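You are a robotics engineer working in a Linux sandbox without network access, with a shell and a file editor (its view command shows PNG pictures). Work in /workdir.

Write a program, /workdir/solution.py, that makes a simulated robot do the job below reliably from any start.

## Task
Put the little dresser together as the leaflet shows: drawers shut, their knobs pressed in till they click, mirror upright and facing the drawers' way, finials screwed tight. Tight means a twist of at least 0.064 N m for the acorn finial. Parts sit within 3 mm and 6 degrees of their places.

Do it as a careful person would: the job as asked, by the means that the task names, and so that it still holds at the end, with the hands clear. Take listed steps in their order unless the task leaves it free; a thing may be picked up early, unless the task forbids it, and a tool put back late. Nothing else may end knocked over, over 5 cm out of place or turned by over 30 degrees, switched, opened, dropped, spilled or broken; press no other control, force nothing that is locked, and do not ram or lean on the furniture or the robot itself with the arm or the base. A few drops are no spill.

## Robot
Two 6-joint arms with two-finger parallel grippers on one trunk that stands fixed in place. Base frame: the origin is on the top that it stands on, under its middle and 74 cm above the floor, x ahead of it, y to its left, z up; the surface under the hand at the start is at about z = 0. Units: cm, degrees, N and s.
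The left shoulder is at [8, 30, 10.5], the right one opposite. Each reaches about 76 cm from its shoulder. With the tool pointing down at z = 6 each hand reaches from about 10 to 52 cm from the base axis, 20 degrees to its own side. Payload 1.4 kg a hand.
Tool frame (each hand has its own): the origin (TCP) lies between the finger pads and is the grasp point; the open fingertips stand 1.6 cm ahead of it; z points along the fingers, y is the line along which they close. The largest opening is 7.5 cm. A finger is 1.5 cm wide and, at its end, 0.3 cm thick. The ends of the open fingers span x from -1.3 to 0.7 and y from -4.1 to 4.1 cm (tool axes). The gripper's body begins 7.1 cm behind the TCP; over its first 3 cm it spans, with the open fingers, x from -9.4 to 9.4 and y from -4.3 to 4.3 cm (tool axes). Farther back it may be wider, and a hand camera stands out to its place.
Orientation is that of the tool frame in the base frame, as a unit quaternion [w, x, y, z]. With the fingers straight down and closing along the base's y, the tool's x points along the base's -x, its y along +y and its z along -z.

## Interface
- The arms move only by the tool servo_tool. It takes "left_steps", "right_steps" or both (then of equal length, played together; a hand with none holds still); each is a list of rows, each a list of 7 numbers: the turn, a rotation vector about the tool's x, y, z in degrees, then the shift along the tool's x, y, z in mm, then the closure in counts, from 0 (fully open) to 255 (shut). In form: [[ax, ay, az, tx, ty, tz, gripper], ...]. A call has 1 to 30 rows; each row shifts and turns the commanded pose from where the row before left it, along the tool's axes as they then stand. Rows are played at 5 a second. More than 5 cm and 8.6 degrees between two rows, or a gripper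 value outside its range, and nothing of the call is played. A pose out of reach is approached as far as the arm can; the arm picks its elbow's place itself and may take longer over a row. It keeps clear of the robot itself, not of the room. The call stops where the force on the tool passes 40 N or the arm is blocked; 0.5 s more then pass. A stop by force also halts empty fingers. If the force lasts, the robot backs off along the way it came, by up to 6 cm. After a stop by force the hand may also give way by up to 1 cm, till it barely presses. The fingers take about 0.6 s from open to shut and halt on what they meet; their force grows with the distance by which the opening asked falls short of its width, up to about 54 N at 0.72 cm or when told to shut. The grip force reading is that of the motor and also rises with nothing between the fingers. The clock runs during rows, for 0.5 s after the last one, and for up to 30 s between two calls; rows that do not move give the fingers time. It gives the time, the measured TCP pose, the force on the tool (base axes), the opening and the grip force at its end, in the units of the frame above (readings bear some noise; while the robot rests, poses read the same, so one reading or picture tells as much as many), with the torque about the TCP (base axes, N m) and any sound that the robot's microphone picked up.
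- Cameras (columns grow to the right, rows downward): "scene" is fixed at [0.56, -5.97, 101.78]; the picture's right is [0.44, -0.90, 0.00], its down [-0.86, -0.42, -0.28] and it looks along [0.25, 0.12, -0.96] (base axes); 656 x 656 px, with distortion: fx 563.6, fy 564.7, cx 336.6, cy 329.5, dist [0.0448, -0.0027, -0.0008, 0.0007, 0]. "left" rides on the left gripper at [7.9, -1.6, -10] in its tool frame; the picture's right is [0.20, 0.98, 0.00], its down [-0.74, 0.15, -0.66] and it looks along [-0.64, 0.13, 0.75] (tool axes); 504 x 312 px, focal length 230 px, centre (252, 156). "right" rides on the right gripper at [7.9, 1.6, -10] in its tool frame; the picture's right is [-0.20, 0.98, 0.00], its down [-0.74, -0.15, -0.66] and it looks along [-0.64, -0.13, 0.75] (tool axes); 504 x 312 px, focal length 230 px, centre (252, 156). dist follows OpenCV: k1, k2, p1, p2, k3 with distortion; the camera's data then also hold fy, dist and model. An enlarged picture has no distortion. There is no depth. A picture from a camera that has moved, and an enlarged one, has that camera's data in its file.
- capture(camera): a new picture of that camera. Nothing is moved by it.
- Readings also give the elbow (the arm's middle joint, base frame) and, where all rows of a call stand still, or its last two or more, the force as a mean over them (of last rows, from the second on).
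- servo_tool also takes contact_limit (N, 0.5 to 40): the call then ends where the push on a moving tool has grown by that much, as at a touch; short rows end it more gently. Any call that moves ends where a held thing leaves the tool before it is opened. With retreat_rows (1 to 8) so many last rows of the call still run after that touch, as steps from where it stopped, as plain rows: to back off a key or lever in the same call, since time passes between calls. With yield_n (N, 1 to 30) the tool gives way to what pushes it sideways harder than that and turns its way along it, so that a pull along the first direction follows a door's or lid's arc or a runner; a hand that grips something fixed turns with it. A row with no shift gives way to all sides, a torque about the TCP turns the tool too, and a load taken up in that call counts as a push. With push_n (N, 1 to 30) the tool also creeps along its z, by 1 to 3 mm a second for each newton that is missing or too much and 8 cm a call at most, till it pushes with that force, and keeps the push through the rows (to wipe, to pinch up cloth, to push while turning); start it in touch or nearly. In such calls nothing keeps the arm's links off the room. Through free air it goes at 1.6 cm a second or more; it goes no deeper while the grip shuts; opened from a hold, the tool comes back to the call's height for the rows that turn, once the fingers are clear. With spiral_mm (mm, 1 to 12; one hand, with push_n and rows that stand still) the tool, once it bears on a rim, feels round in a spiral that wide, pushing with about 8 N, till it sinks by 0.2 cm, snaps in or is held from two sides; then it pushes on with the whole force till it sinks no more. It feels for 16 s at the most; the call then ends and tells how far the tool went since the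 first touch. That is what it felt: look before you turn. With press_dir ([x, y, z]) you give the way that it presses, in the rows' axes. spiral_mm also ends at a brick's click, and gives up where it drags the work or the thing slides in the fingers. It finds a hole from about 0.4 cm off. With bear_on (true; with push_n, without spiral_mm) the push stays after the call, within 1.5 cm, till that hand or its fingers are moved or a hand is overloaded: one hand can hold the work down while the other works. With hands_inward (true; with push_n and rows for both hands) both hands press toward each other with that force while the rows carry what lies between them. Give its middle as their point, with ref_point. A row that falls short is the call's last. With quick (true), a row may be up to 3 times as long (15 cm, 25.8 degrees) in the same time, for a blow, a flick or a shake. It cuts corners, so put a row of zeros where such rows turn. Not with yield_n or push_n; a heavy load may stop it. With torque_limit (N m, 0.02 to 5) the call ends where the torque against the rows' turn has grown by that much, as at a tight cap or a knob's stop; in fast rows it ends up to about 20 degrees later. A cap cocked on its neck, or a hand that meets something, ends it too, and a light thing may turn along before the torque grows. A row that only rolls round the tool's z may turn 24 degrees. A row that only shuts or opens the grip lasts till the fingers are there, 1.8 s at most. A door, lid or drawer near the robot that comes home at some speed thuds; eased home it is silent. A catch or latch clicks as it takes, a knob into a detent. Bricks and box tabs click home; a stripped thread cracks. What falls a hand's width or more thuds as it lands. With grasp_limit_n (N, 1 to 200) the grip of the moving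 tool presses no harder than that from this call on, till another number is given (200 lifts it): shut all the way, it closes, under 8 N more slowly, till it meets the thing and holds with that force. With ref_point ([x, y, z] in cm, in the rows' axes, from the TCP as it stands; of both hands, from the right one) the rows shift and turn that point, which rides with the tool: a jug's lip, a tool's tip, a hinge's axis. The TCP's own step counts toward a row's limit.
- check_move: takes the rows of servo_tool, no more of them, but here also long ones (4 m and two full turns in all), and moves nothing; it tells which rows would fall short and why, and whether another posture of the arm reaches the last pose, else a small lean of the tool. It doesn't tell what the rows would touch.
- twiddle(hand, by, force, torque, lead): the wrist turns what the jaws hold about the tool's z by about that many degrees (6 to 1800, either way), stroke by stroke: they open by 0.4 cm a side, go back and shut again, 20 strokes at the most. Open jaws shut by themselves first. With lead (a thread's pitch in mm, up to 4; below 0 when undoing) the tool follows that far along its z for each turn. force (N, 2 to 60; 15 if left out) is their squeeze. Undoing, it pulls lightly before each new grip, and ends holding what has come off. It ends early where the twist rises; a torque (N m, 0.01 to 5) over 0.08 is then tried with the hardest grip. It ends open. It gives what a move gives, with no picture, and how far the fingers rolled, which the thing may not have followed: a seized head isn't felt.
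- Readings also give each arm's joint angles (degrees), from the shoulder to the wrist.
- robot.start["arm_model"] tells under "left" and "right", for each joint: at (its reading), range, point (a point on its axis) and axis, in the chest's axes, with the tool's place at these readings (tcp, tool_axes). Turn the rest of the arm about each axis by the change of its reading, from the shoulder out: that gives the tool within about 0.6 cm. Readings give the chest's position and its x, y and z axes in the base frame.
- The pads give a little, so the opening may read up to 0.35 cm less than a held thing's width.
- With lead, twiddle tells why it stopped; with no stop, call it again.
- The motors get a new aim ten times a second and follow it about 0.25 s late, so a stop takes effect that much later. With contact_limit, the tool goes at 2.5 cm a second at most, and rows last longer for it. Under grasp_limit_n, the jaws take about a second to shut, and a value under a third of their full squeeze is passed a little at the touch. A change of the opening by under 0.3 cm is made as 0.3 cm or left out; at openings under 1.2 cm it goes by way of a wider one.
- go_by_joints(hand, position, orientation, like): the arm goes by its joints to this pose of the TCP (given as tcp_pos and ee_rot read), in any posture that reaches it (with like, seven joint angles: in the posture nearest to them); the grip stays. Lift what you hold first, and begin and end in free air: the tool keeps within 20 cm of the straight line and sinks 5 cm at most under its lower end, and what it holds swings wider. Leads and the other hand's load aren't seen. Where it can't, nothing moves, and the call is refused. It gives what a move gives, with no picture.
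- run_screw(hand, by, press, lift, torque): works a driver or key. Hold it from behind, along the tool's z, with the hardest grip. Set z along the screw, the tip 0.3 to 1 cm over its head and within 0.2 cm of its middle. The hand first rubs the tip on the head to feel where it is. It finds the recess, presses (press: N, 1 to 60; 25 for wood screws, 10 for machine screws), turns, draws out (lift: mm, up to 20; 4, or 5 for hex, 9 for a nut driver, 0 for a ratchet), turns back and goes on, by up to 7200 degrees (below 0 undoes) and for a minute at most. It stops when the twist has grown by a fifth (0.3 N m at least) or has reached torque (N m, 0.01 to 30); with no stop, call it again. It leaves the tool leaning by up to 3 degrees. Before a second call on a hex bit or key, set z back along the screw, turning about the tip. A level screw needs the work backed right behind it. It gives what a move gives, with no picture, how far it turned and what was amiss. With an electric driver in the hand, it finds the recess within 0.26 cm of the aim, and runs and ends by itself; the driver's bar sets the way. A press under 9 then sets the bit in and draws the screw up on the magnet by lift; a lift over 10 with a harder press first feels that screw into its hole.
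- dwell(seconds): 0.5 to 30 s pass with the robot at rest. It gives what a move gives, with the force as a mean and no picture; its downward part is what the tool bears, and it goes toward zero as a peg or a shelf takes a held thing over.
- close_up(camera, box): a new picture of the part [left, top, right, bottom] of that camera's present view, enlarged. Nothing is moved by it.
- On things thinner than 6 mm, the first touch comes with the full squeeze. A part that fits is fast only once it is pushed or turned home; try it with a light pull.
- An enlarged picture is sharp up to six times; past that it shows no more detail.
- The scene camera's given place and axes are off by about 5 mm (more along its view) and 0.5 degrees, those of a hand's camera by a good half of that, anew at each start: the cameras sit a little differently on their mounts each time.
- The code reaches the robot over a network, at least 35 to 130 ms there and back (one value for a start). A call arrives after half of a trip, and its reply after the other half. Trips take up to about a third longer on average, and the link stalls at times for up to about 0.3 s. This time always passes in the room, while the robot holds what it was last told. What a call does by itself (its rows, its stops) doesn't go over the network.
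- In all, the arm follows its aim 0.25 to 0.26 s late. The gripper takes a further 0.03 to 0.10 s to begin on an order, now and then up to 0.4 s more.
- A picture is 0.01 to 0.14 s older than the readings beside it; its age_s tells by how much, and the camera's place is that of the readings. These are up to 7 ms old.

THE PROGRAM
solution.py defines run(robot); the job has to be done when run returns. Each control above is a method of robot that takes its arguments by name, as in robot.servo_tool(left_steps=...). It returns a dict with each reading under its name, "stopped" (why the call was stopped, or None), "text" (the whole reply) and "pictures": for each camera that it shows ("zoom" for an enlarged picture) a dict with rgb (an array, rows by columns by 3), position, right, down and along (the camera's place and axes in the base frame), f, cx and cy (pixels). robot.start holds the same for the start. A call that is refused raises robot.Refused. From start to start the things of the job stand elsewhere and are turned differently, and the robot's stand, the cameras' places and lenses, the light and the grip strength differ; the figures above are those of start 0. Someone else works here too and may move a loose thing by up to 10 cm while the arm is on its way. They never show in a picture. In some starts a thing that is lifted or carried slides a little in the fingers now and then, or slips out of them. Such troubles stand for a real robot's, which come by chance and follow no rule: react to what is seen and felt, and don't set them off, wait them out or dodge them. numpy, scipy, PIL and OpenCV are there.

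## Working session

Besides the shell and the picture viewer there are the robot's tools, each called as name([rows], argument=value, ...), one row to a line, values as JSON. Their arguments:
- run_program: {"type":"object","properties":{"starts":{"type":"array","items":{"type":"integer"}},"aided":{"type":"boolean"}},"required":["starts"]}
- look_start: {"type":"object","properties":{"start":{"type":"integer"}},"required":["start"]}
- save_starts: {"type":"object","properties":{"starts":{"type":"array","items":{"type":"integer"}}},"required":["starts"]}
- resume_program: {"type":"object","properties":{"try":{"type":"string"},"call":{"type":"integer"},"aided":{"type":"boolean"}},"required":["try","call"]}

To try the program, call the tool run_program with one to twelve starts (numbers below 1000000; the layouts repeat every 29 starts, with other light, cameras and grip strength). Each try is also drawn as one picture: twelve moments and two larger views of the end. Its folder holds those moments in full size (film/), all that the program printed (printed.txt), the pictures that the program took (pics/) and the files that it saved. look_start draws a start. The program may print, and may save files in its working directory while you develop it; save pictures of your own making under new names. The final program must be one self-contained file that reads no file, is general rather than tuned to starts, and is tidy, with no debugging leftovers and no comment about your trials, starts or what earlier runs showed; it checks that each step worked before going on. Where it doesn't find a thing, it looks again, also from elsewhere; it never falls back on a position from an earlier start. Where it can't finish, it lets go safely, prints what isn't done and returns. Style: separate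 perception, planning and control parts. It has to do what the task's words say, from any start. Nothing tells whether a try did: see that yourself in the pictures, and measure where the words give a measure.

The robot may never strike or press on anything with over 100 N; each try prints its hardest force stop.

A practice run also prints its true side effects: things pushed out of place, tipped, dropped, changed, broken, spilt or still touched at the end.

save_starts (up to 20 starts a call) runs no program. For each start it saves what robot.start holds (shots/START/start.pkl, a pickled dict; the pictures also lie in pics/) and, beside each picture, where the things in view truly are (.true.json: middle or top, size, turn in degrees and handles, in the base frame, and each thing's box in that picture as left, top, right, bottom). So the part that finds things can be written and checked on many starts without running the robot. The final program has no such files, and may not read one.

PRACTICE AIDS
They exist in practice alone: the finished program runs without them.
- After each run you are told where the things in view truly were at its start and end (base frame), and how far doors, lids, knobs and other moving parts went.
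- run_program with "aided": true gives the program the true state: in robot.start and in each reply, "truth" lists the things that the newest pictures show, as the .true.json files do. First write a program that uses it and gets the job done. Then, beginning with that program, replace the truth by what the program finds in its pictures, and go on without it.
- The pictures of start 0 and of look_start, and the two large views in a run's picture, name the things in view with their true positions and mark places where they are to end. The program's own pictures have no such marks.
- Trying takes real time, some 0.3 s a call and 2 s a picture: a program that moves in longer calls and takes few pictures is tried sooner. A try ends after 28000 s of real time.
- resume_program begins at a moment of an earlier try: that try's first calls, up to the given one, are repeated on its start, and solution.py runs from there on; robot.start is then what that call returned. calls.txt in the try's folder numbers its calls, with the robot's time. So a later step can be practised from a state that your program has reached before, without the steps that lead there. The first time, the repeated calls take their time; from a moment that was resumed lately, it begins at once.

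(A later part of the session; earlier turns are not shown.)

```bash
cd /workdir; cat dev/lg.sh; dev/lg.sh 058_start430 1215 1260 'zzzz' 260 | head -80
```

```text
#!/bin/bash
# lg.sh RUN FROMCALL TOCALL [grep -v pattern]
awk -v a=$2 -v b=$3 '/^\[/{n=substr($1,2)+0; if(n>=a&&n<=b)print}' /workdir/runs/$1/log.txt | grep -v "${4:-zzzz}" | sed 's/  */ /g; s/\[ /[/g; s/ \]/]/g' | cut -c1-${5:-190}
[1217 2294s] gap right 3.7 None -> 3.77 0.1
[1218 2300s] glide right want [-40.13 -3.39 5.14 -6.89 116.6 141.08] left [0.05 -0.16 0.52 -0.43 -0.01 -0.16] err [-0.03 0.02 -0.14]
[1218 2300s] stroke 25 21 0.273 short 0.03
[1219 2300s] measure 1 finial ev 0.74/111 mv 0.07/0.5 chest ev 0.00/0 mv 0.13/0.4 ABSENT mirror ev 0.34/157 mv 3.29/25.1 post ev 0.00/0 mv 0.18/0.4 ABSENT post ev 0.87/62 mv 0.07/0.6 hands 0.00/0.0 0.10/0.2 cpu 0.4
[1220 2303s] gap right 0 22 -> 2.28 18.2
[1221 2310s] glide right want [40.82 2.16 -2.42 4.12 -117.27 -143.11] left [0.44 -0.55 1.21 -1.15 -0.13 -1.44] err [-0.1 0.31 -0.18]
[1225 2315s] gap right 3.8 None -> 3.88 0.1
[1226 2321s] glide right want [-40.28 -2.87 4.24 -5.74 117.12 141.28] left [-0.15 0.04 -0.06 0.12 0.05 0.1] err [0.04 -0.07 0.01]
[1226 2321s] stroke 25 22 0.243 short 0.03
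[1226 2321s] near limit right [13.5 13.4 -23.8 -1.6 60.4 73.9]
[1227 2323s] glide right want [-1.52 3.46 -12.81 11.72 0.44 2.79] left [0.06 2.04 -4.78 4.75 -0.18 -0.76] err [-0.28 -0.07 0.75]
[1229 2327s] glide left want [-0. -0.84 -3.99 4.83 0. 0.] left [0.05 -0.15 -0.22 0.15 0.09 -0.04] err [0.07 0.02 0.18]
[1229 2327s] == drawers shut
[1229 2327s] near limit right [12.9 11.7 -24.1 -2.4 60.4 74.7]
[1230 2333s] travel right to [27.12 -29.73 19.47] q [0. -28. 22. -24. 0. 0.] left [-0.65 0.58 0.14 -0.92 -0.13 -0.06] cpu 0.1
[1231 2340s] travel left to [24.66 -2.89 9.49] q [-53. -1. 30. -59. -3. 85.] left [-0.35 -0.05 0.27 -0.36 0.39 -0.33] cpu 1.7
[1232 2340s] measure 1 drawer ev 0.79/85 mv 0.13/0.2 chest ev 0.78/65 mv 0.13/0.3 hands 0.16/0.3 0.00/0.0 cpu 0.7
[1233 2348s] travel left to [25.67 7.86 9.06] q [-33. -14. 41. -54. -14. 64.] left [0.2 0.06 -0.3 0.25 -0.23 -0.06] cpu 0.6
[1234 2348s] measure 1 drawer ev 0.92/66 mv 0.25/0.1 chest ev 0.49/93 mv 0.26/0.1 hands 0.61/1.0 0.00/0.0 cpu 0.6
[1234 2348s] == mirror upright
[1235 2354s] travel right to [39.1 -22.72 21.13] q [0. -3. 4. -28. 37. 50.] left [0.25 -0.19 0.12 0.19 -0.02 -0.05] cpu 0.0
[1237 2354s] measure 2 mirror ev 0.00/0 mv 0.10/0.3 ABSENT post ev 0.00/0 mv 0.06/0.3 ABSENT post ev 0.71/245 mv 0.15/0.8 finial ev 0.60/62 mv 0.06/0.4 finial ev 0.77/167 mv 0.27/0.7 chest ev 0.64/114 mv 0.11/0.3 hands 0.00/0.0 0.06/0.1 cpu 3.2
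[1239 2354s] measure 2 mirror ev 0.00/0 mv 0.07/0.1 ABSENT post ev 0.00/0 mv 0.05/0.1 ABSENT post ev 0.71/248 mv 0.08/0.2 finial ev 0.00/0 mv 0.05/0.1 ABSENT finial ev 0.78/163 mv 0.05/0.3 chest ev 0.66/111 mv 0.05/0.1 hands 0.00/0.0 0.02/0.1 cpu 4.1
[1239 2354s] TROUBLE mirror upright: the mirror is not where it was < set_upright see_mirror
[1247 2364s] measure 4 hands 0.42/0.9 0.09/0.2 cpu 0.6
[1247 2364s] review che 0.46/325 [] cpu 1.2
[1248 2369s] travel right to [38.4 -22.71 21.09] q [-0. -4. 4. -27. 38. 50.] left [0.17 0.23 -0.34 0.1 -0.05 0.04] cpu 0.0
[1250 2369s] measure 2 mirror ev 0.00/0 mv 0.67/1.1 ABSENT post ev 0.00/0 mv 0.49/1.1 ABSENT post ev 0.70/247 mv 0.81/1.4 finial ev 0.00/0 mv 0.48/1.1 ABSENT finial ev 0.77/157 mv 0.73/1.4 chest ev 0.68/120 mv 0.64/1.1 hands 0.00/0.0 0.06/0.1 cpu 3.2
[1252 2369s] measure 2 mirror ev 0.00/0 mv 0.04/0.1 ABSENT post ev 0.00/0 mv 0.03/0.1 ABSENT post ev 0.71/248 mv 0.03/0.1 finial ev 0.51/79 mv 0.09/2.6 finial ev 0.78/155 mv 0.04/0.2 chest ev 0.70/116 mv 0.03/0.1 hands 0.00/0.0 0.03/0.1 cpu 2.6
[1252 2369s] TROUBLE mirror upright: the mirror is not where it was < set_upright see_mirror
[1260 2377s] measure 4 hands 0.02/0.0 0.04/0.1 cpu 0.2
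[1260 2377s] review che 0.49/318 [] cpu 0.7
```

```bash
cd /workdir; cat src/35_bench.py
```

```text
class Part(Node):
    """A thing on the bench. It is unknown, lies loose, or rides with its holder, a hand or the dresser."""

    def __init__(self, kind):
        super().__init__(kind.name, shape=kind.shape)
        self.kind, self.known, self.play, self.pivot = kind, False, None, np.eye(4)

    @property
    def middle(self):
        return apply(self.pose, self.shape.middle)

    @property
    def corners(self):
        return apply(self.pose, self.shape.corners)

    def surroundings(self, room):
        """The corners of a box round it, with some room to spare."""
        corners = self.corners
        return np.array(list(itertools.product(*zip(corners.min(0) - room, corners.max(0) + room))))

    def angle_to(self, frame):
        return angle_between(self.pose[:3, 2], frame[:3, 2]) if self.kind.turned else distance(self.pose, frame)[1]

    def lay(self, frame):
        """Notes that it lies loose at about this pose."""
        self.parent, self.local, self.known, self.play = None, frame.copy(), True, None
        self.loosen()

    def ride(self, parent, frame, play, pivot=np.eye(4)):
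        """Notes that it sits in or on something, with some play (cm, degrees) about a frame given in its own."""
        self.parent, self.known, self.play, self.pivot = parent, True, play, pivot
        self.place(frame)
        self.loosen()

    def loosen(self, scale=1.0):
        """Allows for the ways in which it can lie otherwise than thought."""
        if self.play:
            self.doubt(*(scale * np.array(spread) for spread in self.play), self.pose @ self.pivot)
        elif self.kind.turned:
            along = unit(self.pose[:3, 2] * (1, 1, 0) + (1e-3, 0, 0))
            self.doubt((0.3 * scale, 0.3 * scale, 0.12), (0, 4 * scale, 5 * scale),
                       pose(self.middle, np.c_[along, np.cross(EZ, along), EZ]))
        else:
            self.doubt((0.25 * scale, 0.25 * scale, 0.01), (0.05, 0.05, 1.2 * scale), pose(self.middle))


class Bench:
    """What is known of the board and the parts, and the looking that keeps it up to date."""

    def __init__(self, link):
        self.link, self.start = link, link.robot.start['pictures']
        self.overhead = Camera('scene camera', camera_pose(self.start['scene']))
        self.board, self.chest = Part(BOARD), Part(CHEST)
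        self.kit = [Part(kind) for kind, *_ in KIT]
        self.drawers, self.knobs, (self.rail,), self.posts, (self.mirror,) = (
            [part for part in self.kit if part.kind is kind] for kind in (DRAWER, KNOB, RAIL, POST, MIRROR))
        self.finials = [Part(FINIAL), Part(FINIAL)]
        self.parts = [self.board, self.chest] + self.kit + self.finials

    def known(self):
        return [part for part in self.parts if part.known]

    def loose(self):
        """The known parts that lie about or in their holders."""
        return [part for part in self.known()[1:] if part.parent in (None, self.board)]

    def swings(self, part):
        """Tells whether a part is the mirror, hung in its cradles."""
        return part is self.mirror and part.parent is self.chest

    def scene(self):
        return self.known() + [hand.node for hand in self.link.hands]

    def support(self, points):
        """Height of the board or the table under points."""
        local = apply(inverse(self.board.pose), points)
        return BOARD_TOP * ((np.abs(local[..., 0]) < 36) & (np.abs(local[..., 1]) < 15))

    def resting(self, part):
        """The pose in which a part comes to lie when it is let go where it is."""
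        frame = part.pose
        if part.kind.turned:
            attitude = min(part.kind.attitudes, key=lambda other: abs(other[2, 2] - frame[2, 2]))
            yaw = np.degrees(np.arctan2(frame[0, 2], -frame[1, 2]))
        else:
            attitude = max(part.kind.attitudes, key=lambda other: other[2, :3] @ frame[2, :3])
            yaw = yaw_of(frame[:3, :3] @ attitude[:3, :3].T)
        return flat(*part.middle[:2], self.support(part.middle), yaw) @ attitude

    def holders(self, part):
        """The pose and the play in each holder that suits a part and has no other in it."""
        homes = [(self.board.pose @ home, play) for kind, home, *play in KIT if kind is part.kind]
        return [(frame, play) for frame, play in homes
                if all(distance(other.pose, frame)[0] > 2 for other in self.known() if other is not part)]

    def lodge(self, part):
        """Tells whether a loose part lies in a holder, and if so notes that."""
        for frame, play in self.holders(part):
            if norm((apply(frame, part.shape.middle) - part.middle)[:2]) < 1.6 and part.angle_to(frame) < 20:
                part.ride(self.board, frame, play)
                return True
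        return False

    def view(self, hand=None, box=None, picture=None):
        """A picture from a hand or, with none, from the scene camera."""
        picture = picture or self.link.picture(hand.side if hand else 'scene', box)
        screens = [other.spheres()[0] + (0, 0, 0, 0.4) for other in self.link.hands if other is not hand]
        return View(picture, hand.camera if hand else self.overhead, np.vstack(screens))

    def close_view(self, hand, points, least=130):
        """An enlarged picture round some points, or None if they are not in the camera's field."""
        wide = View(self.start[hand.side if hand else 'scene'], hand.camera if hand else self.overhead)
        pixels, depths = wide.project(np.asarray(points))
        pixels = pixels[(depths > 3) & wide.inside(pixels, -30)]
        if not len(pixels):
            return None
        size = wide.size * np.clip(max((np.ptp(pixels, axis=0) + 30) / wide.size), least / wide.size[0], 1)
        corner = np.clip((pixels.min(0) + pixels.max(0) - size) / 2, 0, wide.size - size)
        return self.view(hand, np.r_[corner, corner + size])

    def overhead_views(self, depth=(-22, 18)):
        """Enlarged pictures from the scene camera of both halves of the board, or of another strip along it."""
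        halves = [apply(self.board.pose, list(itertools.product(xs, depth, (0, 10)))) for xs in ((-42, 2), (-2, 42))]
        return [view for view in (self.close_view(None, points) for points in halves) if view]

    def all_views(self):
        return [self.view(hand) for hand in self.link.hands] + self.overhead_views()

    def fitted(self, part, views, doubt):
        """Fits one part alone to some views, and returns the fit."""
        part.loosen(doubt)
        fit, pairs = Fit([part], self.scene()), [(view, part) for view in views if self._may_show(view, part)]
        fit.hunt(pairs)
        fit.refine(pairs)
        return fit

    def try_leans(self, part, views):
        """Tries a part in its slot upright and leaning to either side, and keeps the pose that shows best."""
        results = []
        for (home, _), lean in itertools.product(self.holders(part), (0, 16, -16)):
            part.place(home @ shift(y=lean / 70) @ turn(EX, lean))
            results.append((self.fitted(part, views, 2).evidence()[0] - 0.03 * bool(lean), part.pose))
        if results:
            part.place(max(results, key=lambda result: result[0])[1])

    def follow_load(self, hand):
        """Looks whether a hand's load has slid down in the fingers, and if so notes how it sits now. Returns how far it slid."""
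        part, views, results = hand.load, [self.view(hand)], []
        held, down = part.pose, unit(hand.pose[:3, 1] * hand.pose[2, 1] - EZ)
        for slide in np.arange(0, 3.3, 0.4):
            part.place(pose(slide * down) @ held)
            share, count = self.fitted(part, views, 1.5).evidence()
            results.append((share * (count >= 20) - 0.1 * (slide > 0), part.pose))
            if results[0][0] > 0.65:
                break
        share, frame = max(results, key=lambda result: result[0])
        slid = apply(frame @ inverse(held), hand.pose[:3, 3]) - hand.pose[:3, 3]
        if share < 0.48 or norm(slid) < 0.45:
            frame, slid = held, np.zeros(3)
        part.ride(hand.node, frame, part.play, inverse(frame) @ hand.pose)
        return norm(slid)

    def follow_board(self):
        """Looks from above whether the board has been pushed. If so, what lies on it is taken to have gone along."""
        board, before, corners = self.board, self.board.pose, self.board.corners
        lying = [part for part in self.loose() if part.parent is None and self.support(part.middle)]
        fit = self.fitted(board, self.overhead_views(), 5)
        if fit.evidence()[0] < 0.5 or np.abs(board.corners - corners).max() < 0.7:
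            return fit.undo()
        for part in lying:
            part.lay(board.pose @ inverse(before) @ part.pose)

    def measure(self, views, subjects=(), least=0.33):
        """Fits the cameras' carriers and the subjects to some views. If the first subject is held, the second is its base.

        Returns the subjects that were recognised, by at least some share of their outline."""
        hands = [hand for hand in self.link.hands if any(view.camera is hand.camera for view in views)]
        parts = list(dict.fromkeys([*subjects, *(part for part in (self.board, self.chest) if part.known)]))

        def unseen(candidates, floor, points=0):
            found = [(part, *fit.evidence(part)) for part in parts if part in candidates]
            return [part for part, share, count in found if count and (share < floor or count < points)]

        def reset(doubt=1.0):
            fit.undo()
            for hand in hands:
                hand.locate(doubt)

        while True:
            fit = self._fit(views, hands, parts, subjects)
            if hands and unseen(subjects, least) + unseen(parts, 0.33):
                frames, merit = fit.frames(), fit.merit()
                reset(2.5)
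                wider = self._fit(views, hands, parts, subjects)
                if wider.merit() > 1.15 * merit + 8:
                    fit = wider
                else:
                    reset()
                    fit.undo(frames)
            dropped = unseen(subjects, least, 20) or unseen(parts, 0.33)
            if not dropped:
                break
            reset()
            parts = [part for part in parts if part not in dropped]
        seen = [part for part in subjects if fit.evidence(part)[1]]
        for hand in hands:
            hand.learn(fit.cov_of(hand.node))
        return seen

    def _fit(self, views, hands, parts, subjects):
        """Fits the cameras' carriers, and those of some parts that are subjects, to what some views show of them all."""
        carriers = [hand.node for hand in hands] + [self.overhead] * any(view.camera is self.overhead for view in views)
        pairs = [(view, part) for view in views for part in parts if self._may_show(view, part)]
        fit = Fit(carriers + [part for part in subjects if part in parts], self.scene())
        for carrier in carriers:
            fit.hunt([(view, part) for view, part in pairs
                      if carrier in view.camera.chain() and carrier not in part.chain() and not self.swings(part)], [carrier])
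        for part in fit.free[len(carriers):]:
            fit.hunt([(view, shown) for view, shown in pairs if part in shown.chain()], [part])
        fit.refine(pairs)
        for hand in hands:
            if len(hands) > 1 and len(subjects) > 1 and hand.load is subjects[0]:
                self._triangulate(fit, pairs, hand, subjects[1])
        return fit

    def _triangulate(self, fit, pairs, holder, base):
        """Mends a fit where one hand's camera does not see a held part, or the base that it goes into, as the fit has it.

        A camera tells depth poorly, so the holding hand is sought along the line of sight of the one that agrees."""
        part, watcher = holder.load, holder.other
        sights = [[(view, shown) for view, shown in pairs if view.camera is hand.camera and shown is subject]
                  for hand, subject in ((watcher, base), (watcher, part), (holder, base), (holder, part))]

        def shares():
            found = [fit.evidence(sight[0][1], [view for view, _ in sight]) if sight else (0, 0) for sight in sights]
            return np.array([share if count >= 30 else np.nan for share, count in found])

        remedies = ((0.45, [(watcher, sights[0], None), (holder, sights[1], holder.camera)]),
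                    (0.55, [(holder, sights[1], holder.camera)]),
                    (0.5, [(holder, sights[2], watcher.camera)]))
        for index, (least, hunts) in enumerate(remedies):
            before, frames = shares(), fit.frames()
            if before[index] < least:
                for hunt in hunts:
                    self._seek(*hunt)
                fit.refine(sum(sights, []), (3.0,))
                fit.refine(pairs)
                if np.nansum(shares() - before) <= 0:
                    fit.undo(frames)
                    fit.refine(pairs, (1.8,))

    def _seek(self, hand, pairs, eye):
        """Hunts for a hand farther afield: along the line from an eye to its load or, with no eye, to all sides."""
        cov = hand.node.cov
        ways = unit(hand.load.middle - eye.pose[:3, 3])[None] @ hand.pose[:3, :3] if eye else np.eye(3)
        hand.node.cov = cov + block_diag(0.4 ** 2 * ways.T @ ways + 0.1 ** 2 * np.eye(3), np.zeros((3, 3)))
        Fit([hand.node], self.scene()).hunt(pairs)
        hand.node.cov = cov

    def missing(self, parts):
        """Those of some parts that new pictures from all cameras should show where they were, but do not."""
        views, missed = self.all_views(), []
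        self.measure(views)
        for part in parts:
            fit = self.fitted(part, views, 1.5)
            share, count = fit.evidence()
            fit.undo()
            if count >= 15 and share < 0.42:
                missed.append(part)
        return missed

    @staticmethod
    def _may_show(view, part):
        pixel, depth = view.project(part.middle)
        return depth > -part.shape.radius and (depth < 2 * part.shape.radius
                                               or view.inside(pixel, -1.5 * part.shape.radius * view.focal[0] / depth))

    def calibrate(self, hand, view):
        """Finds how a hand's camera sits on its mount, from the edges of the fingers."""
        size, view.size = view.size, np.minimum(view.size, (view.size[0], 225))
        fit = Fit([hand.camera], [hand.node])
        fit.hunt([(view, hand.node)])
        fit.refine([(view, hand.node)])
        view.size = size
        if fit.evidence()[0] < 0.35:
            fit.undo()

    def find_board(self):
        """Finds the board with the kit in its holders, and the hands' true places beside it, in the first pictures."""
        solids = list(BOARD.shape.solids)
        for kind, home, *_ in KIT:
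            solids += [Solid(*np.split(apply(home, solid.corners), 2), solid.material) for solid in kind.shape.solids]
        views = [self.view(hand, picture=self.start[hand.side]) for hand in self.link.hands]
        overhead = self.view(picture=self.start['scene'])
        for hand, view in zip(self.link.hands, views):
            self.calibrate(hand, view)
        spots = np.stack(np.meshgrid(np.arange(24, 41, 0.8), np.arange(-8, 13, 0.8), 0), -1).reshape(-1, 3)
        self.board.place(flat(*spots.mean(0), -90))
        maps = [ColourMap(view, [hand.node for hand in self.link.hands], [self.board]) for view in [overhead] + views]
        guesses = likely_poses(maps, Shape(solids), CORK, [turn(EZ, yaw) for yaw in range(-104, -75, 2)], spots, 45, 1)
        if not guesses:
            raise Trouble('the board was not found')
        self.board.lay(guesses[0][1])
        for part, (_, home, cm, degrees) in zip(self.kit, KIT):
            part.ride(self.board, self.board.pose @ home, (cm, degrees))
        for finial in self.finials:
            finial.place(self.board.pose @ shift(25, -8, BOARD_TOP))
        self._place_board(overhead)
        for cm in (1.0, 0.7):
            errors = self._place_hands(views, cm)
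            for node in (self.board, self.overhead) if errors else ():
                node.place(shift(*-0.9 * np.mean(errors, 0)[:2]) @ node.pose)
        self._place_hands(views, 0.35)
        return [overhead] + views

    def _place_board(self, view):
        """Fits the board, and the scene camera's distance from it, to a view. Of fits begun round about, the best is kept."""
        guess, mount, results = self.board.pose, self.overhead.pose, []
        pairs = [(view, part) for part in self.known()]
        self.overhead.doubt((0.3, 0.3, 1.2), 0.3)
        for along, across in itertools.product((0, -1.8, 1.8), (0, -1.0, 1.0)):
            self.overhead.place(mount)
            self.board.place(guess @ shift(along, across))
            self.board.loosen(3)
            fit = Fit([self.board, self.overhead], self.scene())
            fit.hunt(pairs)
            fit.refine(pairs)
            results.append((fit.evidence()[0] - 0.02 * np.hypot(along, across), fit.frames()))
            if results[-1][0] > 0.6:
                break
        fit.undo(max(results, key=lambda result: result[0])[1])
        self.overhead.doubt((0.1, 0.1, 0.2), 0.1)

    def _place_hands(self, views, cm):
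        """Measures the hands against the kit. Returns how far from their readings those lie that see some of it.

        That is mostly the scene camera's error, which the board shares."""
        errors = []
        for hand, view in zip(self.link.hands, views):
            hand.start_afresh(cm)
            if self.measure([view], [part for part in self.kit if part.shape.radius > 4], 0.52):
                errors.append((hand.pose - hand.kinematics.forward(hand.joints))[:3, 3])
        return errors

    def find(self, part, views, centre, radius, shunned=(), lenience=0.0):
        """Searches some views for a part that lies loose within a radius of a point, but not at some shunned points."""
        kind, part.known, was = part.kind, False, (part.parent, part.local)
        maps = [ColourMap(view, self.scene()) for view in views]
        step = float(np.clip(kind.shape.radius / 8, 0.35, 1.0))
        spots = np.stack(np.meshgrid(*[np.arange(-radius, radius, step)] * 2, 0), -1).reshape(-1, 3)
        spots = spots[np.linalg.norm(spots, axis=1) < radius] + (centre[0], centre[1], 0)
        for point in [*shunned, *(other.middle for other in self.known() if other.kind is kind)]:
            spots = spots[np.linalg.norm((spots - point)[:, :2], axis=1) > 2.0]
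        spots[:, 2] = self.support(spots)
        probes = apply(kind.attitudes[0], kind.shape.middle)[2] * EZ + np.array([0 * EX] + [6 * EX, -6 * EX, 6 * EY, -6 * EY] * (kind is CHEST))
        votes = [m.vote(spots + probe, kind.colour) for m in maps for probe in probes]
        if kind is not MIRROR:
            spots = spots[np.max([chance * usable for chance, usable in votes], 0) > 0.4]
        attitudes, best = kind.headings(30 if kind.turned else 10), ((0.58 if kind.turned else 0.42) - lenience, None)
        for colours, frame in likely_poses(maps, kind.shape, kind.colour, attitudes, spots, 9 if kind.turned else 16):
            part.lay(frame)
            share, count = self.fitted(part, views, 2.5).evidence()
            if count >= 10 and share + 0.15 * min(colours - 0.4, 0.4) > best[0]:
                best = share + 0.15 * min(colours - 0.4, 0.4), part.pose
        if best[1] is None:
            part.known, (part.parent, part.local) = False, was
        else:
            part.lay(best[1])
        return part.known

    def orient(self, part, views):
        """Tries a loose turned part in every attitude about its head, and keeps the one that explains the most edges.

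        At the board's edge it may also lean with its head on the board. Returns the share of its outline that was found."""
        eye, head = views[-1].camera.pose[:3, 3], apply(part.pose, part.kind.head)
        pairs, results = [(view, part) for view in views], []
        grounds = np.unique(self.support(head + 1.6 * np.array([EX, -EX, EY, -EY])))
        frames = [shift(z=ground) @ attitude for ground in grounds for attitude in part.kind.headings(24)]
        frames += [shift(z=grounds[0]) @ turn(EZ, yaw) @ part.kind.lying(turn(EX, 58)) for yaw in range(0, 360, 24) if len(grounds) > 1]

        def tried(frame, doubt):
            part.lay(frame)
            part.loosen(doubt)
            fit = Fit([part], self.scene())
            fit.refine(pairs, (5.0, 2.0))
            share, count = fit.evidence()
            return (share - 0.35) * count, share, part.pose

        for frame in frames:
            local = apply(frame, part.kind.head)
            spot = eye + (head - eye) * (local[2] - eye[2]) / min(head[2] - eye[2], -1)
            results.append(tried(shift(*(spot - local)[:2]) @ frame, 1.5))
        _, share, frame = max(results, key=lambda result: result[0])
        part.lay(frame)
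        return share
```

```bash
cd /workdir; dev/lg.sh 058_start411 195 380 'glide\|near limit\|settle' 230 | head -150
```

```text
[198 357s] measure 1 knob ev 0.87/232 mv 0.10/0.5 drawer ev 0.81/148 mv 0.07/0.1 chest ev 0.74/89 mv 0.06/0.1 hands 0.07/0.1 0.00/0.0 cpu 0.3
[198 357s] check knob in -0.26 tip -0.26 aside [-0.1 -0. -0.08] turn [-0. -0.7 0.3]
[200 363s] press left [2. -0.1 -0.] (0.1, 14) moved [0.06 0.09 -0.08] turned [0.2 -0.2 -0.3]
[201 366s] press left [2. -0.1 -0.] (0.1, 12) moved [0.01 -0.01 -0.01] turned [0.4 0. -0.6]
[202 366s] measure 1 knob ev 0.89/223 mv 0.11/0.3 drawer ev 0.81/152 mv 0.05/0.2 chest ev 0.69/98 mv 0.02/0.1 hands 0.10/0.2 0.00/0.0 cpu 0.3
[202 366s] check knob in 0.34 tip 0.34 aside [-0.02 -0. -0.01] turn [0.8 -0.1 0.7]
[204 370s] measure 1 knob ev 0.88/222 mv 0.06/0.1 drawer ev 0.78/137 mv 0.04/0.0 chest ev 0.68/90 mv 0.04/0.0 hands 0.06/0.1 0.00/0.0 cpu 0.3
[204 370s] check knob in 0.37 tip 0.37 aside [-0.03 -0. -0.02] turn [0.8 0.2 0.8]
[206 374s] measure 1 knob ev 0.89/220 mv 0.04/0.1 drawer ev 0.81/146 mv 0.01/0.1 chest ev 0.68/95 mv 0.01/0.0 hands 0.04/0.1 0.00/0.0 cpu 0.3
[206 374s] check knob in 0.39 tip 0.39 aside [-0.05 -0. -0.02] turn [0.9 0.4 0.9]
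[210 378s] measure 3 knob ev 0.87/284 mv 0.25/0.5 drawer ev 0.72/255 mv 0.36/0.8 chest ev 0.68/463 mv 0.26/0.9 hands 0.25/0.5 0.12/0.2 cpu 0.6
[210 378s] check knob in 0.09 tip 0.09 aside [0.07 -0. 0.11] turn [0.1 0.3 0.9]
[214 382s] measure 3 knob ev 0.87/290 mv 0.14/0.2 drawer ev 0.70/248 mv 0.40/2.4 chest ev 0.62/467 mv 0.39/2.3 hands 0.12/0.2 0.15/0.2 cpu 0.4
[214 382s] check knob in 0.21 tip 0.21 aside [0.08 -0. 0.05] turn [-1.3 0.1 1.9]
[219 388s] measure 3 knob ev 0.87/286 mv 0.12/0.4 drawer ev 0.74/259 mv 0.30/0.8 chest ev 0.67/460 mv 0.28/1.1 hands 0.12/0.2 0.03/0.1 cpu 0.6
[219 388s] check knob in 0.10 tip 0.10 aside [0.08 -0. -0.02] turn [-0.2 0.2 1.4]
[223 392s] measure 3 knob ev 0.87/287 mv 0.04/0.4 drawer ev 0.75/241 mv 0.77/4.0 chest ev 0.46/451 mv 0.40/1.8 hands 0.03/0.2 0.04/0.0 cpu 0.6
[223 392s] check knob in 0.32 tip 0.32 aside [0.12 -0. -0.12] turn [-3.6 -0.3 2.8]
[226 397s] gap left 3.44 None -> 3.44 0.2
[227 399s] TROUBLE knob 1: the knob did not click < put_knob click_in
[237 404s] measure 4 hands 0.08/0.1 0.18/0.3 cpu 0.3
[237 404s] review che 0.69/647 kno 0.44/10 rai 0.79/244 pos 0.58/283 pos 0.71/380 mir 0.68/1220 fin 0.90/49 fin 0.77/54 [] cpu 1.2
[237 404s] take knob left z [0.85 -0.14 -0.51] x [-0.5 0.08 -0.86] depth 1.42 score 7.79
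[238 407s] gap left 3.4 None -> 3.44 0.1
[239 410s] travel left to [25.45 -3.41 9.36] q [-76. 6. 29. -68. 52. 50.] left [0.13 0.63 -0.19 -0.17 0.68 -1.28] cpu 0.1
[243 410s] measure 4 hands 0.32/0.5 0.03/0.1 cpu 0.2
[243 410s] review che 0.69/630 kno 0.48/37 rai 0.66/245 pos 0.31/379 pos 0.71/403 mir 0.59/1240 fin 0.88/54 fin 0.75/50 MISSING ['post'] cpu 1.0
[244 414s] travel right to [26.36 -13.14 15.89] q [23. 9. 1. -5. 30. 11.] left [0. -1.16 0.32 -0.05 0.27 -0.17] cpu 0.0
[245 414s] measure 1 post ev 0.66/225 mv 0.08/0.4 hands 0.00/0.0 0.07/0.2 cpu 0.1
[246 415s] gap left 3.4 None -> 3.44 0.1
[247 416s] travel left to [25.69 -3.35 9.57] q [-76. 6. 29. -68. 52. 50.] left [0.15 0.49 -0.03 0.11 -0.32 -0.36] cpu 0.0
[249 416s] measure 2 knob ev 0.00/0 mv 0.00/0.0 ABSENT hands 0.15/0.3 0.00/0.0 cpu 0.5
[250 421s] travel right to [32.58 0.49 15.29] q [30. 29. -13. -20. 41. -47.] left [0.2 0.7 -0.28 0.4 0.17 -0.03] cpu 0.0
[251 421s] measure 1 knob ev 0.00/0 mv 0.00/0.0 ABSENT hands 0.00/0.0 0.17/0.4 cpu 0.3
[251 421s] find knob True [28.03 -4.25 1.61] cpu 0.2
[252 421s] orient knob 0.77 [28.04 -4.18 1.62] [1. -0.02 -0.03] was [0.98 -0.2 0.03]
[252 421s] measure 2 knob ev 0.76/225 mv 0.01/2.2 hands 0.00/0.0 0.02/0.0 cpu 0.4
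[252 421s] TROUBLE knob 1: the knob is not where it was < put_knob take approach
[260 424s] measure 4 hands 0.03/0.0 0.02/0.1 cpu 0.2
[260 424s] review che 0.75/626 kno 0.75/165 kno 0.00/0 rai 0.75/273 pos 0.57/219 pos 0.71/363 mir 0.71/979 fin 0.91/53 fin 0.77/47 [] cpu 1.2
[261 428s] travel right to [31.79 0.99 11.87] q [32. 39. -23. -11. 41. -32.] left [0.07 0.04 0.17 -0.28 0.1 0.29] cpu 0.0
[262 428s] measure 1 knob ev 0.75/53 mv 0.04/1.4 hands 0.00/0.0 0.17/0.2 cpu 0.2
[263 428s] orient knob 0.80 [28.04 -4.23 1.64] [1. -0.03 -0.04] was [1. -0.05 -0.04]
[263 428s] measure 2 knob ev 0.79/226 mv 0.04/1.4 hands 0.00/0.0 0.01/0.0 cpu 0.4
[263 428s] take knob left z [0.79 -0.19 -0.58] x [-0.61 -0.18 -0.77] depth 1.42 score 7.13
[264 434s] travel right to [27.47 -29.83 19.25] q [0. -28. 22. -24. 0. 0.] left [-0.03 -0.05 -0.09 -0.16 -0.56 -0.07] cpu 0.0
[265 435s] gap left 3.4 None -> 3.44 0.0
[266 437s] travel left to [23.66 -3.08 4.78] q [-77. 5. 39. -77. 46. 67.] left [-0.17 -0.02 0.2 -0.18 -0.45 0.41] cpu 0.0
[270 437s] measure 4 hands 0.14/0.3 0.14/0.3 cpu 0.3
[270 437s] review che 0.69/559 kno 0.76/124 kno 0.00/0 rai 0.72/249 pos 0.42/253 pos 0.72/414 mir 0.62/1225 fin 0.91/85 fin 0.76/53 MISSING ['post'] cpu 1.3
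[271 443s] travel right to [25.97 -13.38 16.03] q [23. 10. 1. -5. 30. 10.] left [-0.23 -0.06 -0.48 -0.26 1.08 0.37] cpu 0.1
[272 443s] measure 1 post ev 0.67/222 mv 0.01/0.2 hands 0.00/0.0 0.15/0.3 cpu 0.1
[273 444s] gap left 3.4 None -> 3.44 0.0
[274 445s] travel left to [23.41 -3.22 4.59] q [-77. 5. 39. -77. 46. 67.] left [0.05 -0.13 -0.02 0.05 0.02 -0.39] cpu 0.0
[276 445s] measure 2 knob ev 0.75/227 mv 0.57/5.8 hands 0.25/0.3 0.00/0.0 cpu 0.3
[278 448s] measure 1 knob ev 0.78/166 mv 0.13/1.3 hands 0.17/0.3 0.00/0.0 cpu 0.2
[280 451s] gap left 0 54 -> 1.84 57.8
[288 463s] travel right to [34.13 -7.11 11.72] q [35. 30. -21. -9. 10. 3.] left [0.21 -0.1 0.43 0.65 0.05 -0.46] cpu 0.0
[289 463s] measure 1 chest ev 0.72/148 mv 0.35/4.1 hands 0.00/0.0 0.13/0.3 cpu 0.1
[291 468s] press right [-0. -0. -6.] () moved [-0.01 -0.04 -0.1] turned [-0.4 -0.3 0.1]
[292 470s] press right [-0. -0. -22.] () moved [-0.02 -0.04 0.24] turned [-0.5 -0.2 0.1]
[296 470s] measure 4 knob ev 0.44/589 mv 0.79/3.5 drawer ev 0.78/551 mv 0.46/2.0 chest ev 0.71/510 mv 0.06/0.2 hands 0.14/0.3 0.21/0.2 cpu 1.7
[296 470s] check knob in -0.64 tip -0.64 aside [0.88 -0. 0.55] turn [-0.5 2. -2.]
[301 477s] measure 2 knob ev 0.43/464 mv 0.05/0.2 drawer ev 0.84/380 mv 0.03/0.1 chest ev 0.87/214 mv 0.02/0.1 hands 0.05/0.1 0.02/0.0 cpu 0.9
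[301 477s] check knob in -0.41 tip -0.41 aside [-0.11 -0. -0.25] turn [-0.1 0.4 0.5]
[305 480s] measure 2 knob ev 0.42/471 mv 0.03/0.2 drawer ev 0.84/383 mv 0.03/0.1 chest ev 0.85/216 mv 0.02/0.0 hands 0.04/0.1 0.02/0.1 cpu 0.9
[305 480s] check knob in -0.34 tip -0.34 aside [-0.02 -0. -0.01] turn [-0.3 -0.3 -0.2]
[307 487s] press left [2. -0.4 -0.] (0.1, 14) moved [0.26 0.11 0.26] turned [-0.4 -0.3 -0.1]
[308 490s] press left [2. -0.4 -0.] (0.25, 14) moved [0.04 0.05 -0.04] turned [-0.1 -0.1 -0.4]
[309 494s] press left [2. -0.4 -0.] (0.45, 14) moved [0.32 -0.09 0.09] turned [-0.6 -0.4 0.2]
[311 494s] measure 2 knob ev 0.39/446 mv 0.09/0.8 drawer ev 0.86/378 mv 0.05/0.1 chest ev 0.88/221 mv 0.04/0.0 hands 0.10/0.0 0.06/0.0 cpu 1.0
[311 494s] check knob in 0.42 tip 0.42 aside [0.13 -0. 0.42] turn [0.2 0.2 -0.6]
[316 499s] measure 2 knob ev 0.43/470 mv 0.10/1.2 drawer ev 0.88/382 mv 0.01/0.1 chest ev 0.84/215 mv 0.02/0.1 hands 0.08/0.2 0.01/0.0 cpu 0.9
[316 499s] check knob in -0.37 tip -0.37 aside [0.04 -0. -0.12] turn [0. 1.5 -0.1]
[318 506s] press left [2. -0.4 -0.] (0.1, 14) moved [0.05 -0. 0.11] turned [0. -0. -0.2]
[319 510s] press left [2. -0.4 -0.] (0.25, 14) moved [0.02 -0.04 0.05] turned [0.2 -0.2 -0.5]
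[320 514s] press left [2. -0.4 -0.] (0.45, 14) moved [0.35 -0.16 0.27] turned [-1.1 -0.7 0.4]
[322 514s] measure 2 knob ev 0.42/455 mv 0.20/1.7 drawer ev 0.89/378 mv 0.13/0.5 chest ev 0.85/147 mv 0.04/0.0 hands 0.09/0.1 0.03/0.0 cpu 1.0
[322 514s] check knob in 0.65 tip 0.65 aside [0.23 -0. 0.41] turn [-0.4 -3.1 -0.7]
[329 522s] measure 2 knob ev 0.48/476 mv 0.17/2.8 drawer ev 0.60/376 mv 0.09/0.2 chest ev 0.67/150 mv 0.06/0.0 hands 0.10/0.1 0.02/0.0 cpu 1.7
[329 522s] check knob in -0.49 tip -0.49 aside [0.46 -0. 0.09] turn [0.5 3. -0.4]
[332 525s] measure 2 knob ev 0.46/485 mv 0.18/0.3 drawer ev 0.59/378 mv 0.03/0.1 chest ev 0.74/148 mv 0.02/0.0 hands 0.18/0.3 0.02/0.0 cpu 1.6
[332 525s] check knob in -0.13 tip -0.13 aside [0.18 -0. 0.11] turn [-0.6 0.1 -0.1]
[336 529s] measure 2 knob ev 0.51/458 mv 0.06/2.7 drawer ev 0.60/382 mv 0.01/0.0 chest ev 0.73/142 mv 0.01/0.0 hands 0.06/0.1 0.01/0.0 cpu 1.7
[336 529s] check knob in -0.29 tip -0.29 aside [0.32 -0. -0.03] turn [0.3 2.6 0.1]
[338 538s] press left [2. -0.4 -0.] (0.1, 14) moved [0.28 0.08 0.16] turned [-0. -0.3 0.3]
[339 541s] press left [2. -0.4 -0.] (0.1, 12) moved [0.03 0.01 0.01] turned [0.5 -0.4 -0.]
[341 541s] measure 2 knob ev 0.63/457 mv 0.33/5.1 drawer ev 0.83/384 mv 0.06/0.3 chest ev 0.86/207 mv 0.02/0.0 hands 0.34/0.5 0.05/0.1 cpu 1.1
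[341 541s] check knob in 0.08 tip 0.08 aside [0.22 -0. -0.1] turn [0.2 5.1 0.7]
[346 547s] measure 2 knob ev 0.71/485 mv 0.18/2.6 drawer ev 0.86/424 mv 0.04/0.1 chest ev 0.87/209 mv 0.05/0.0 hands 0.11/0.2 0.03/0.0 cpu 0.6
[346 547s] check knob in -0.27 tip -0.27 aside [-0.43 -0. -0.06] turn [-1.3 2.5 -0.1]
[351 553s] measure 2 knob ev 0.75/497 mv 0.14/1.8 drawer ev 0.85/384 mv 0.01/0.1 chest ev 0.89/205 mv 0.00/0.0 hands 0.08/0.1 0.00/0.0 cpu 0.6
[351 553s] check knob in -0.38 tip -0.38 aside [-0. -0. 0.2] turn [-0.9 1.1 -0.2]
[356 558s] measure 2 knob ev 0.75/498 mv 0.18/1.0 drawer ev 0.84/382 mv 0.00/0.1 chest ev 0.87/211 mv 0.01/0.0 hands 0.15/0.2 0.00/0.0 cpu 0.5
[356 558s] check knob in -0.43 tip -0.43 aside [0.35 -0. 0.64] turn [-0.2 0.5 -1.4]
[358 566s] press left [2. -0.4 -0.] (0.1, 14) moved [0.4 0.13 0.04] turned [-2.8 0.3 -1.3]
[359 569s] press left [2. -0.4 -0.] (0.25, 14) moved [0.07 0.11 0.03] turned [-3.1 0.3 -0.8]
[360 573s] press left [2. -0.4 -0.] (0.45, 14) moved [-0.04 -0.04 0.07] turned [-3.2 0.1 -0.9]
[362 573s] measure 2 knob ev 0.76/504 mv 0.08/0.9 drawer ev 0.85/381 mv 0.02/0.0 chest ev 0.88/209 mv 0.02/0.0 hands 0.06/0.1 0.02/0.0 cpu 0.5
[362 573s] check knob in -0.00 tip -0.00 aside [0.71 -0. 0.83] turn [0.4 0.4 -3.1]
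[369 581s] measure 2 knob ev 0.78/509 mv 0.42/1.3 drawer ev 0.78/388 mv 0.04/0.1 chest ev 0.81/197 mv 0.00/0.0 hands 0.40/0.7 0.01/0.0 cpu 0.9
[369 581s] check knob in -0.04 tip -0.04 aside [0.95 -0. 1.34] turn [-0.4 -1.7 -2.7]
[374 587s] measure 2 knob ev 0.77/498 mv 0.19/0.6 drawer ev 0.82/394 mv 0.02/0.1 chest ev 0.87/206 mv 0.02/0.0 hands 0.18/0.4 0.01/0.0 cpu 0.6
[374 587s] check knob in -0.02 tip -0.02 aside [0.99 -0. 1.3] turn [-0.2 -1.3 -4.4]
[377 593s] REPLY ['stopped in row 5 (left hand): the force on the tool passed its limit at 41 N (the readings are from after the stop); the commanded pose is now the measured one'] stopped in row 5 (left hand): the force on the to
[378 594s] AIM ANEW left [-0.06 1.95 0.33 2.3 0. -1.] -> [0.06 -4.3 -0.62 -5.39 0. 0.]
```

```bash
cd /workdir; dev/lg.sh 058_start411 165 200 'near limit' 230 | head -60; echo ....; dev/lg.sh 058_start411 276 300 'near limit' 230 | head -60
```

```text
[165 301s] gap left 3.4 None -> 3.4 0.0
[167 314s] travel left to [34.03 31.02 7.49] q [4. -23. 52. -68. -3. -4.] left [0.83 0.7 0.18 -0.03 -0.81 -0.43] cpu 1.6
[171 314s] measure 4 hands 0.14/0.2 0.12/0.2 cpu 0.3
[171 314s] review che 0.76/582 kno 0.63/204 kno 0.73/114 rai 0.75/281 pos 0.55/215 pos 0.69/427 mir 0.74/640 fin 0.87/56 fin 0.79/51 [] cpu 1.4
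[173 314s] measure 2 knob ev 0.73/273 mv 0.12/0.9 hands 0.11/0.1 0.00/0.0 cpu 0.2
[174 318s] glide left want [1.49 2.32 3.15 -5.15 -1.74 -1.54] left [-0.27 -0.55 -0.29 -0.22 0.38 -0.] err [0.29 0. 0.47]
[175 318s] measure 1 knob ev 0.77/177 mv 0.00/0.1 hands 0.09/0.1 0.00/0.0 cpu 0.1
[176 320s] glide left want [-0.26 1.63 3.19 -5.75 0.28 -0.08] left [-0.08 -0.14 -0.26 0.26 -0.21 -0.06] err [0.08 -0.09 0.18]
[177 321s] glide left want [-0.08 -0.14 -0.26 0.26 -0.21 -0.06] left [-0.07 0.45 0.14 0.27 0.2 0.04] err [-0.23 0. -0.35]
[178 322s] glide left want [-0.07 0.45 0.14 0.27 0.2 0.04] left [-0.18 -0.05 -0.16 -0.04 -0. 0.04] err [0.12 -0.08 0.13]
[179 324s] glide left want [-0.18 -0.05 -0.16 -0.04 -0. 0.04] left [-0.19 -0.15 0.14 -0.04 0.1 0.14] err [-0.03 -0.08 -0.]
[180 325s] gap left 0 54 -> 1.84 58.2
[181 327s] glide left want [0. -1.72 -2.65 4.37 0. 0.] left [0.01 -0.05 -0.35 -0.03 0.1 -0.01] err [0.2 0.05 0.25]
[182 328s] glide left want [0.01 -1.55 -3.54 4.65 0.1 -0.01] left [0.13 -0.09 0. -0.23 -0. -0.02] err [0.09 0.07 0.09]
[184 333s] travel right to [27.37 -30.07 19.11] q [0. -28. 22. -24. 0. 0.] left [0.06 0.16 -0.49 -0.06 0.19 0.12] cpu 0.1
[185 340s] travel left to [22.8 -5.02 5.84] q [-74. 18. 11. -43. 38. 68.] left [-0.06 0.12 -0.02 -0.45 0.94 0.16] cpu 0.2
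[187 345s] travel right to [38.68 -8.52 11.72] q [29. 16. -1. -35. 9. -4.] left [0.08 -0.15 0.53 0.06 0. -0.09] cpu 0.1
[188 345s] measure 1 chest ev 0.76/210 mv 0.05/0.1 hands 0.00/0.0 0.27/0.4 cpu 0.2
[189 348s] glide right want [0.14 0.28 4.41 -4.68 0.15 -0.2] left [0.05 -0.37 1.45 -1.04 0.05 0.2] err [-0.21 -0.08 -0.43]
[190 350s] press right [-0. -0. -6.] () moved [-0.01 -0.07 -0.01] turned [-0.1 -0.2 0.]
[191 352s] press right [-0. -0. -22.] () moved [-0.08 -0.19 -0.22] turned [-0.5 -0.3 0.1]
[194 352s] measure 3 knob ev 0.83/336 mv 0.35/1.1 drawer ev 0.70/226 mv 0.22/0.4 chest ev 0.71/354 mv 0.01/0.1 hands 0.22/0.3 0.25/0.5 cpu 1.0
[194 352s] check knob in -2.01 tip -2.01 aside [0.02 -0. -0.51] turn [0.2 1.7 0.1]
[195 355s] glide left want [1.76 0.07 -0.4 -1.76 1.15 -2.42] left [-0.15 0.1 0.06 0.64 0.74 0.42] err [0. 0.28 -0.06]
[196 356s] glide left want [-0.15 0.1 0.06 0.64 0.74 0.42] left [0.15 0.09 0.17 -0.57 0.31 0.01] err [0.21 -0.05 -0.07]
[197 357s] glide left want [0.15 0.09 0.17 -0.57 0.31 0.01] left [-0.05 0.1 -0.33 0.23 -0.22 0.01] err [-0.06 -0.12 0.06]
[198 357s] measure 1 knob ev 0.87/232 mv 0.10/0.5 drawer ev 0.81/148 mv 0.07/0.1 chest ev 0.74/89 mv 0.06/0.1 hands 0.07/0.1 0.00/0.0 cpu 0.3
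[198 357s] check knob in -0.26 tip -0.26 aside [-0.1 -0. -0.08] turn [-0. -0.7 0.3]
[199 359s] glide left want [0.89 0.19 -0.68 -0.05 -0.95 -0.86] left [0.18 -0.19 0.41 -0.04 -0.6 -0.37] err [-0.09 0.18 -0.15]
[200 363s] press left [2. -0.1 -0.] (0.1, 14) moved [0.06 0.09 -0.08] turned [0.2 -0.2 -0.3]
....
[276 445s] measure 2 knob ev 0.75/227 mv 0.57/5.8 hands 0.25/0.3 0.00/0.0 cpu 0.3
[277 448s] glide left want [2.94 2.95 -4.49 4.55 -5.27 1.6] left [0.1 0.5 -0.38 0.79 -0.15 0.15] err [-0.01 0.11 -0.25]
[278 448s] measure 1 knob ev 0.78/166 mv 0.13/1.3 hands 0.17/0.3 0.00/0.0 cpu 0.2
[279 449s] glide left want [2.9 3.21 -1.43 -1.94 -2.3 -2.04] left [0.06 -0.2 0.29 -0.72 -0.07 -0.52] err [0.06 -0.07 0.08]
[280 451s] gap left 0 54 -> 1.84 57.8
[281 452s] glide left want [-0. -1.68 -1.86 3.54 0. 0.] left [0.02 -0.74 -0.6 0.14 0.5 0.18] err [0.25 -0.29 0.84]
[282 454s] glide left want [0.02 -2.39 -2.94 4.13 0.5 0.18] left [-0.16 -0.92 -0.64 -0.88 0.62 0.15] err [0.3 -0.69 1.16]
[284 455s] glide left want [-0.16 -0.92 -0.64 -0.88 0.62 0.15] left [0.14 -0.92 -0.64 -0.93 0.62 0.04] err [0.49 -0.6 1.17]
[285 457s] glide left want [0.14 -0.92 -0.64 -0.93 0.62 0.04] left [-0.26 -0.39 -0.42 -1.04 0.62 0.04] err [0.21 -0.61 0.73]
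[286 460s] glide left want [-4.57 -7.9 13.59 -17.01 4.63 -9.58] left [-0.23 0.75 0.23 0.94 -0.06 0.11] err [-0.27 0.37 -0.8]
[288 463s] travel right to [34.13 -7.11 11.72] q [35. 30. -21. -9. 10. 3.] left [0.21 -0.1 0.43 0.65 0.05 -0.46] cpu 0.0
[289 463s] measure 1 chest ev 0.72/148 mv 0.35/4.1 hands 0.00/0.0 0.13/0.3 cpu 0.1
[290 466s] glide right want [0.44 -0.89 6.11 -5.22 -0.04 -4.78] left [0.05 0.17 0.39 -0.35 0.36 -0.16] err [-0.1 0.11 -0.25]
[291 468s] press right [-0. -0. -6.] () moved [-0.01 -0.04 -0.1] turned [-0.4 -0.3 0.1]
[292 470s] press right [-0. -0. -22.] () moved [-0.02 -0.04 0.24] turned [-0.5 -0.2 0.1]
[296 470s] measure 4 knob ev 0.44/589 mv 0.79/3.5 drawer ev 0.78/551 mv 0.46/2.0 chest ev 0.71/510 mv 0.06/0.2 hands 0.14/0.3 0.21/0.2 cpu 1.7
[296 470s] check knob in -0.64 tip -0.64 aside [0.88 -0. 0.55] turn [-0.5 2. -2.]
[297 474s] glide left want [-0.03 0.19 2.64 -3.73 2.11 -2.56] left [0.05 -0.27 0.16 0.35 0.18 0.24] err [0.02 0.19 0.01]
[298 476s] glide left want [0.05 -0.27 0.16 0.35 0.18 0.24] left [0.05 0.45 0.06 -0.46 -0.03 0.14] err [0.04 -0.08 -0.2]
[299 477s] glide left want [0.05 0.45 0.06 -0.46 -0.03 0.14] left [0.05 -0.34 0.05 -0.49 -0.02 -0.37] err [0.07 -0.11 0.27]
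```

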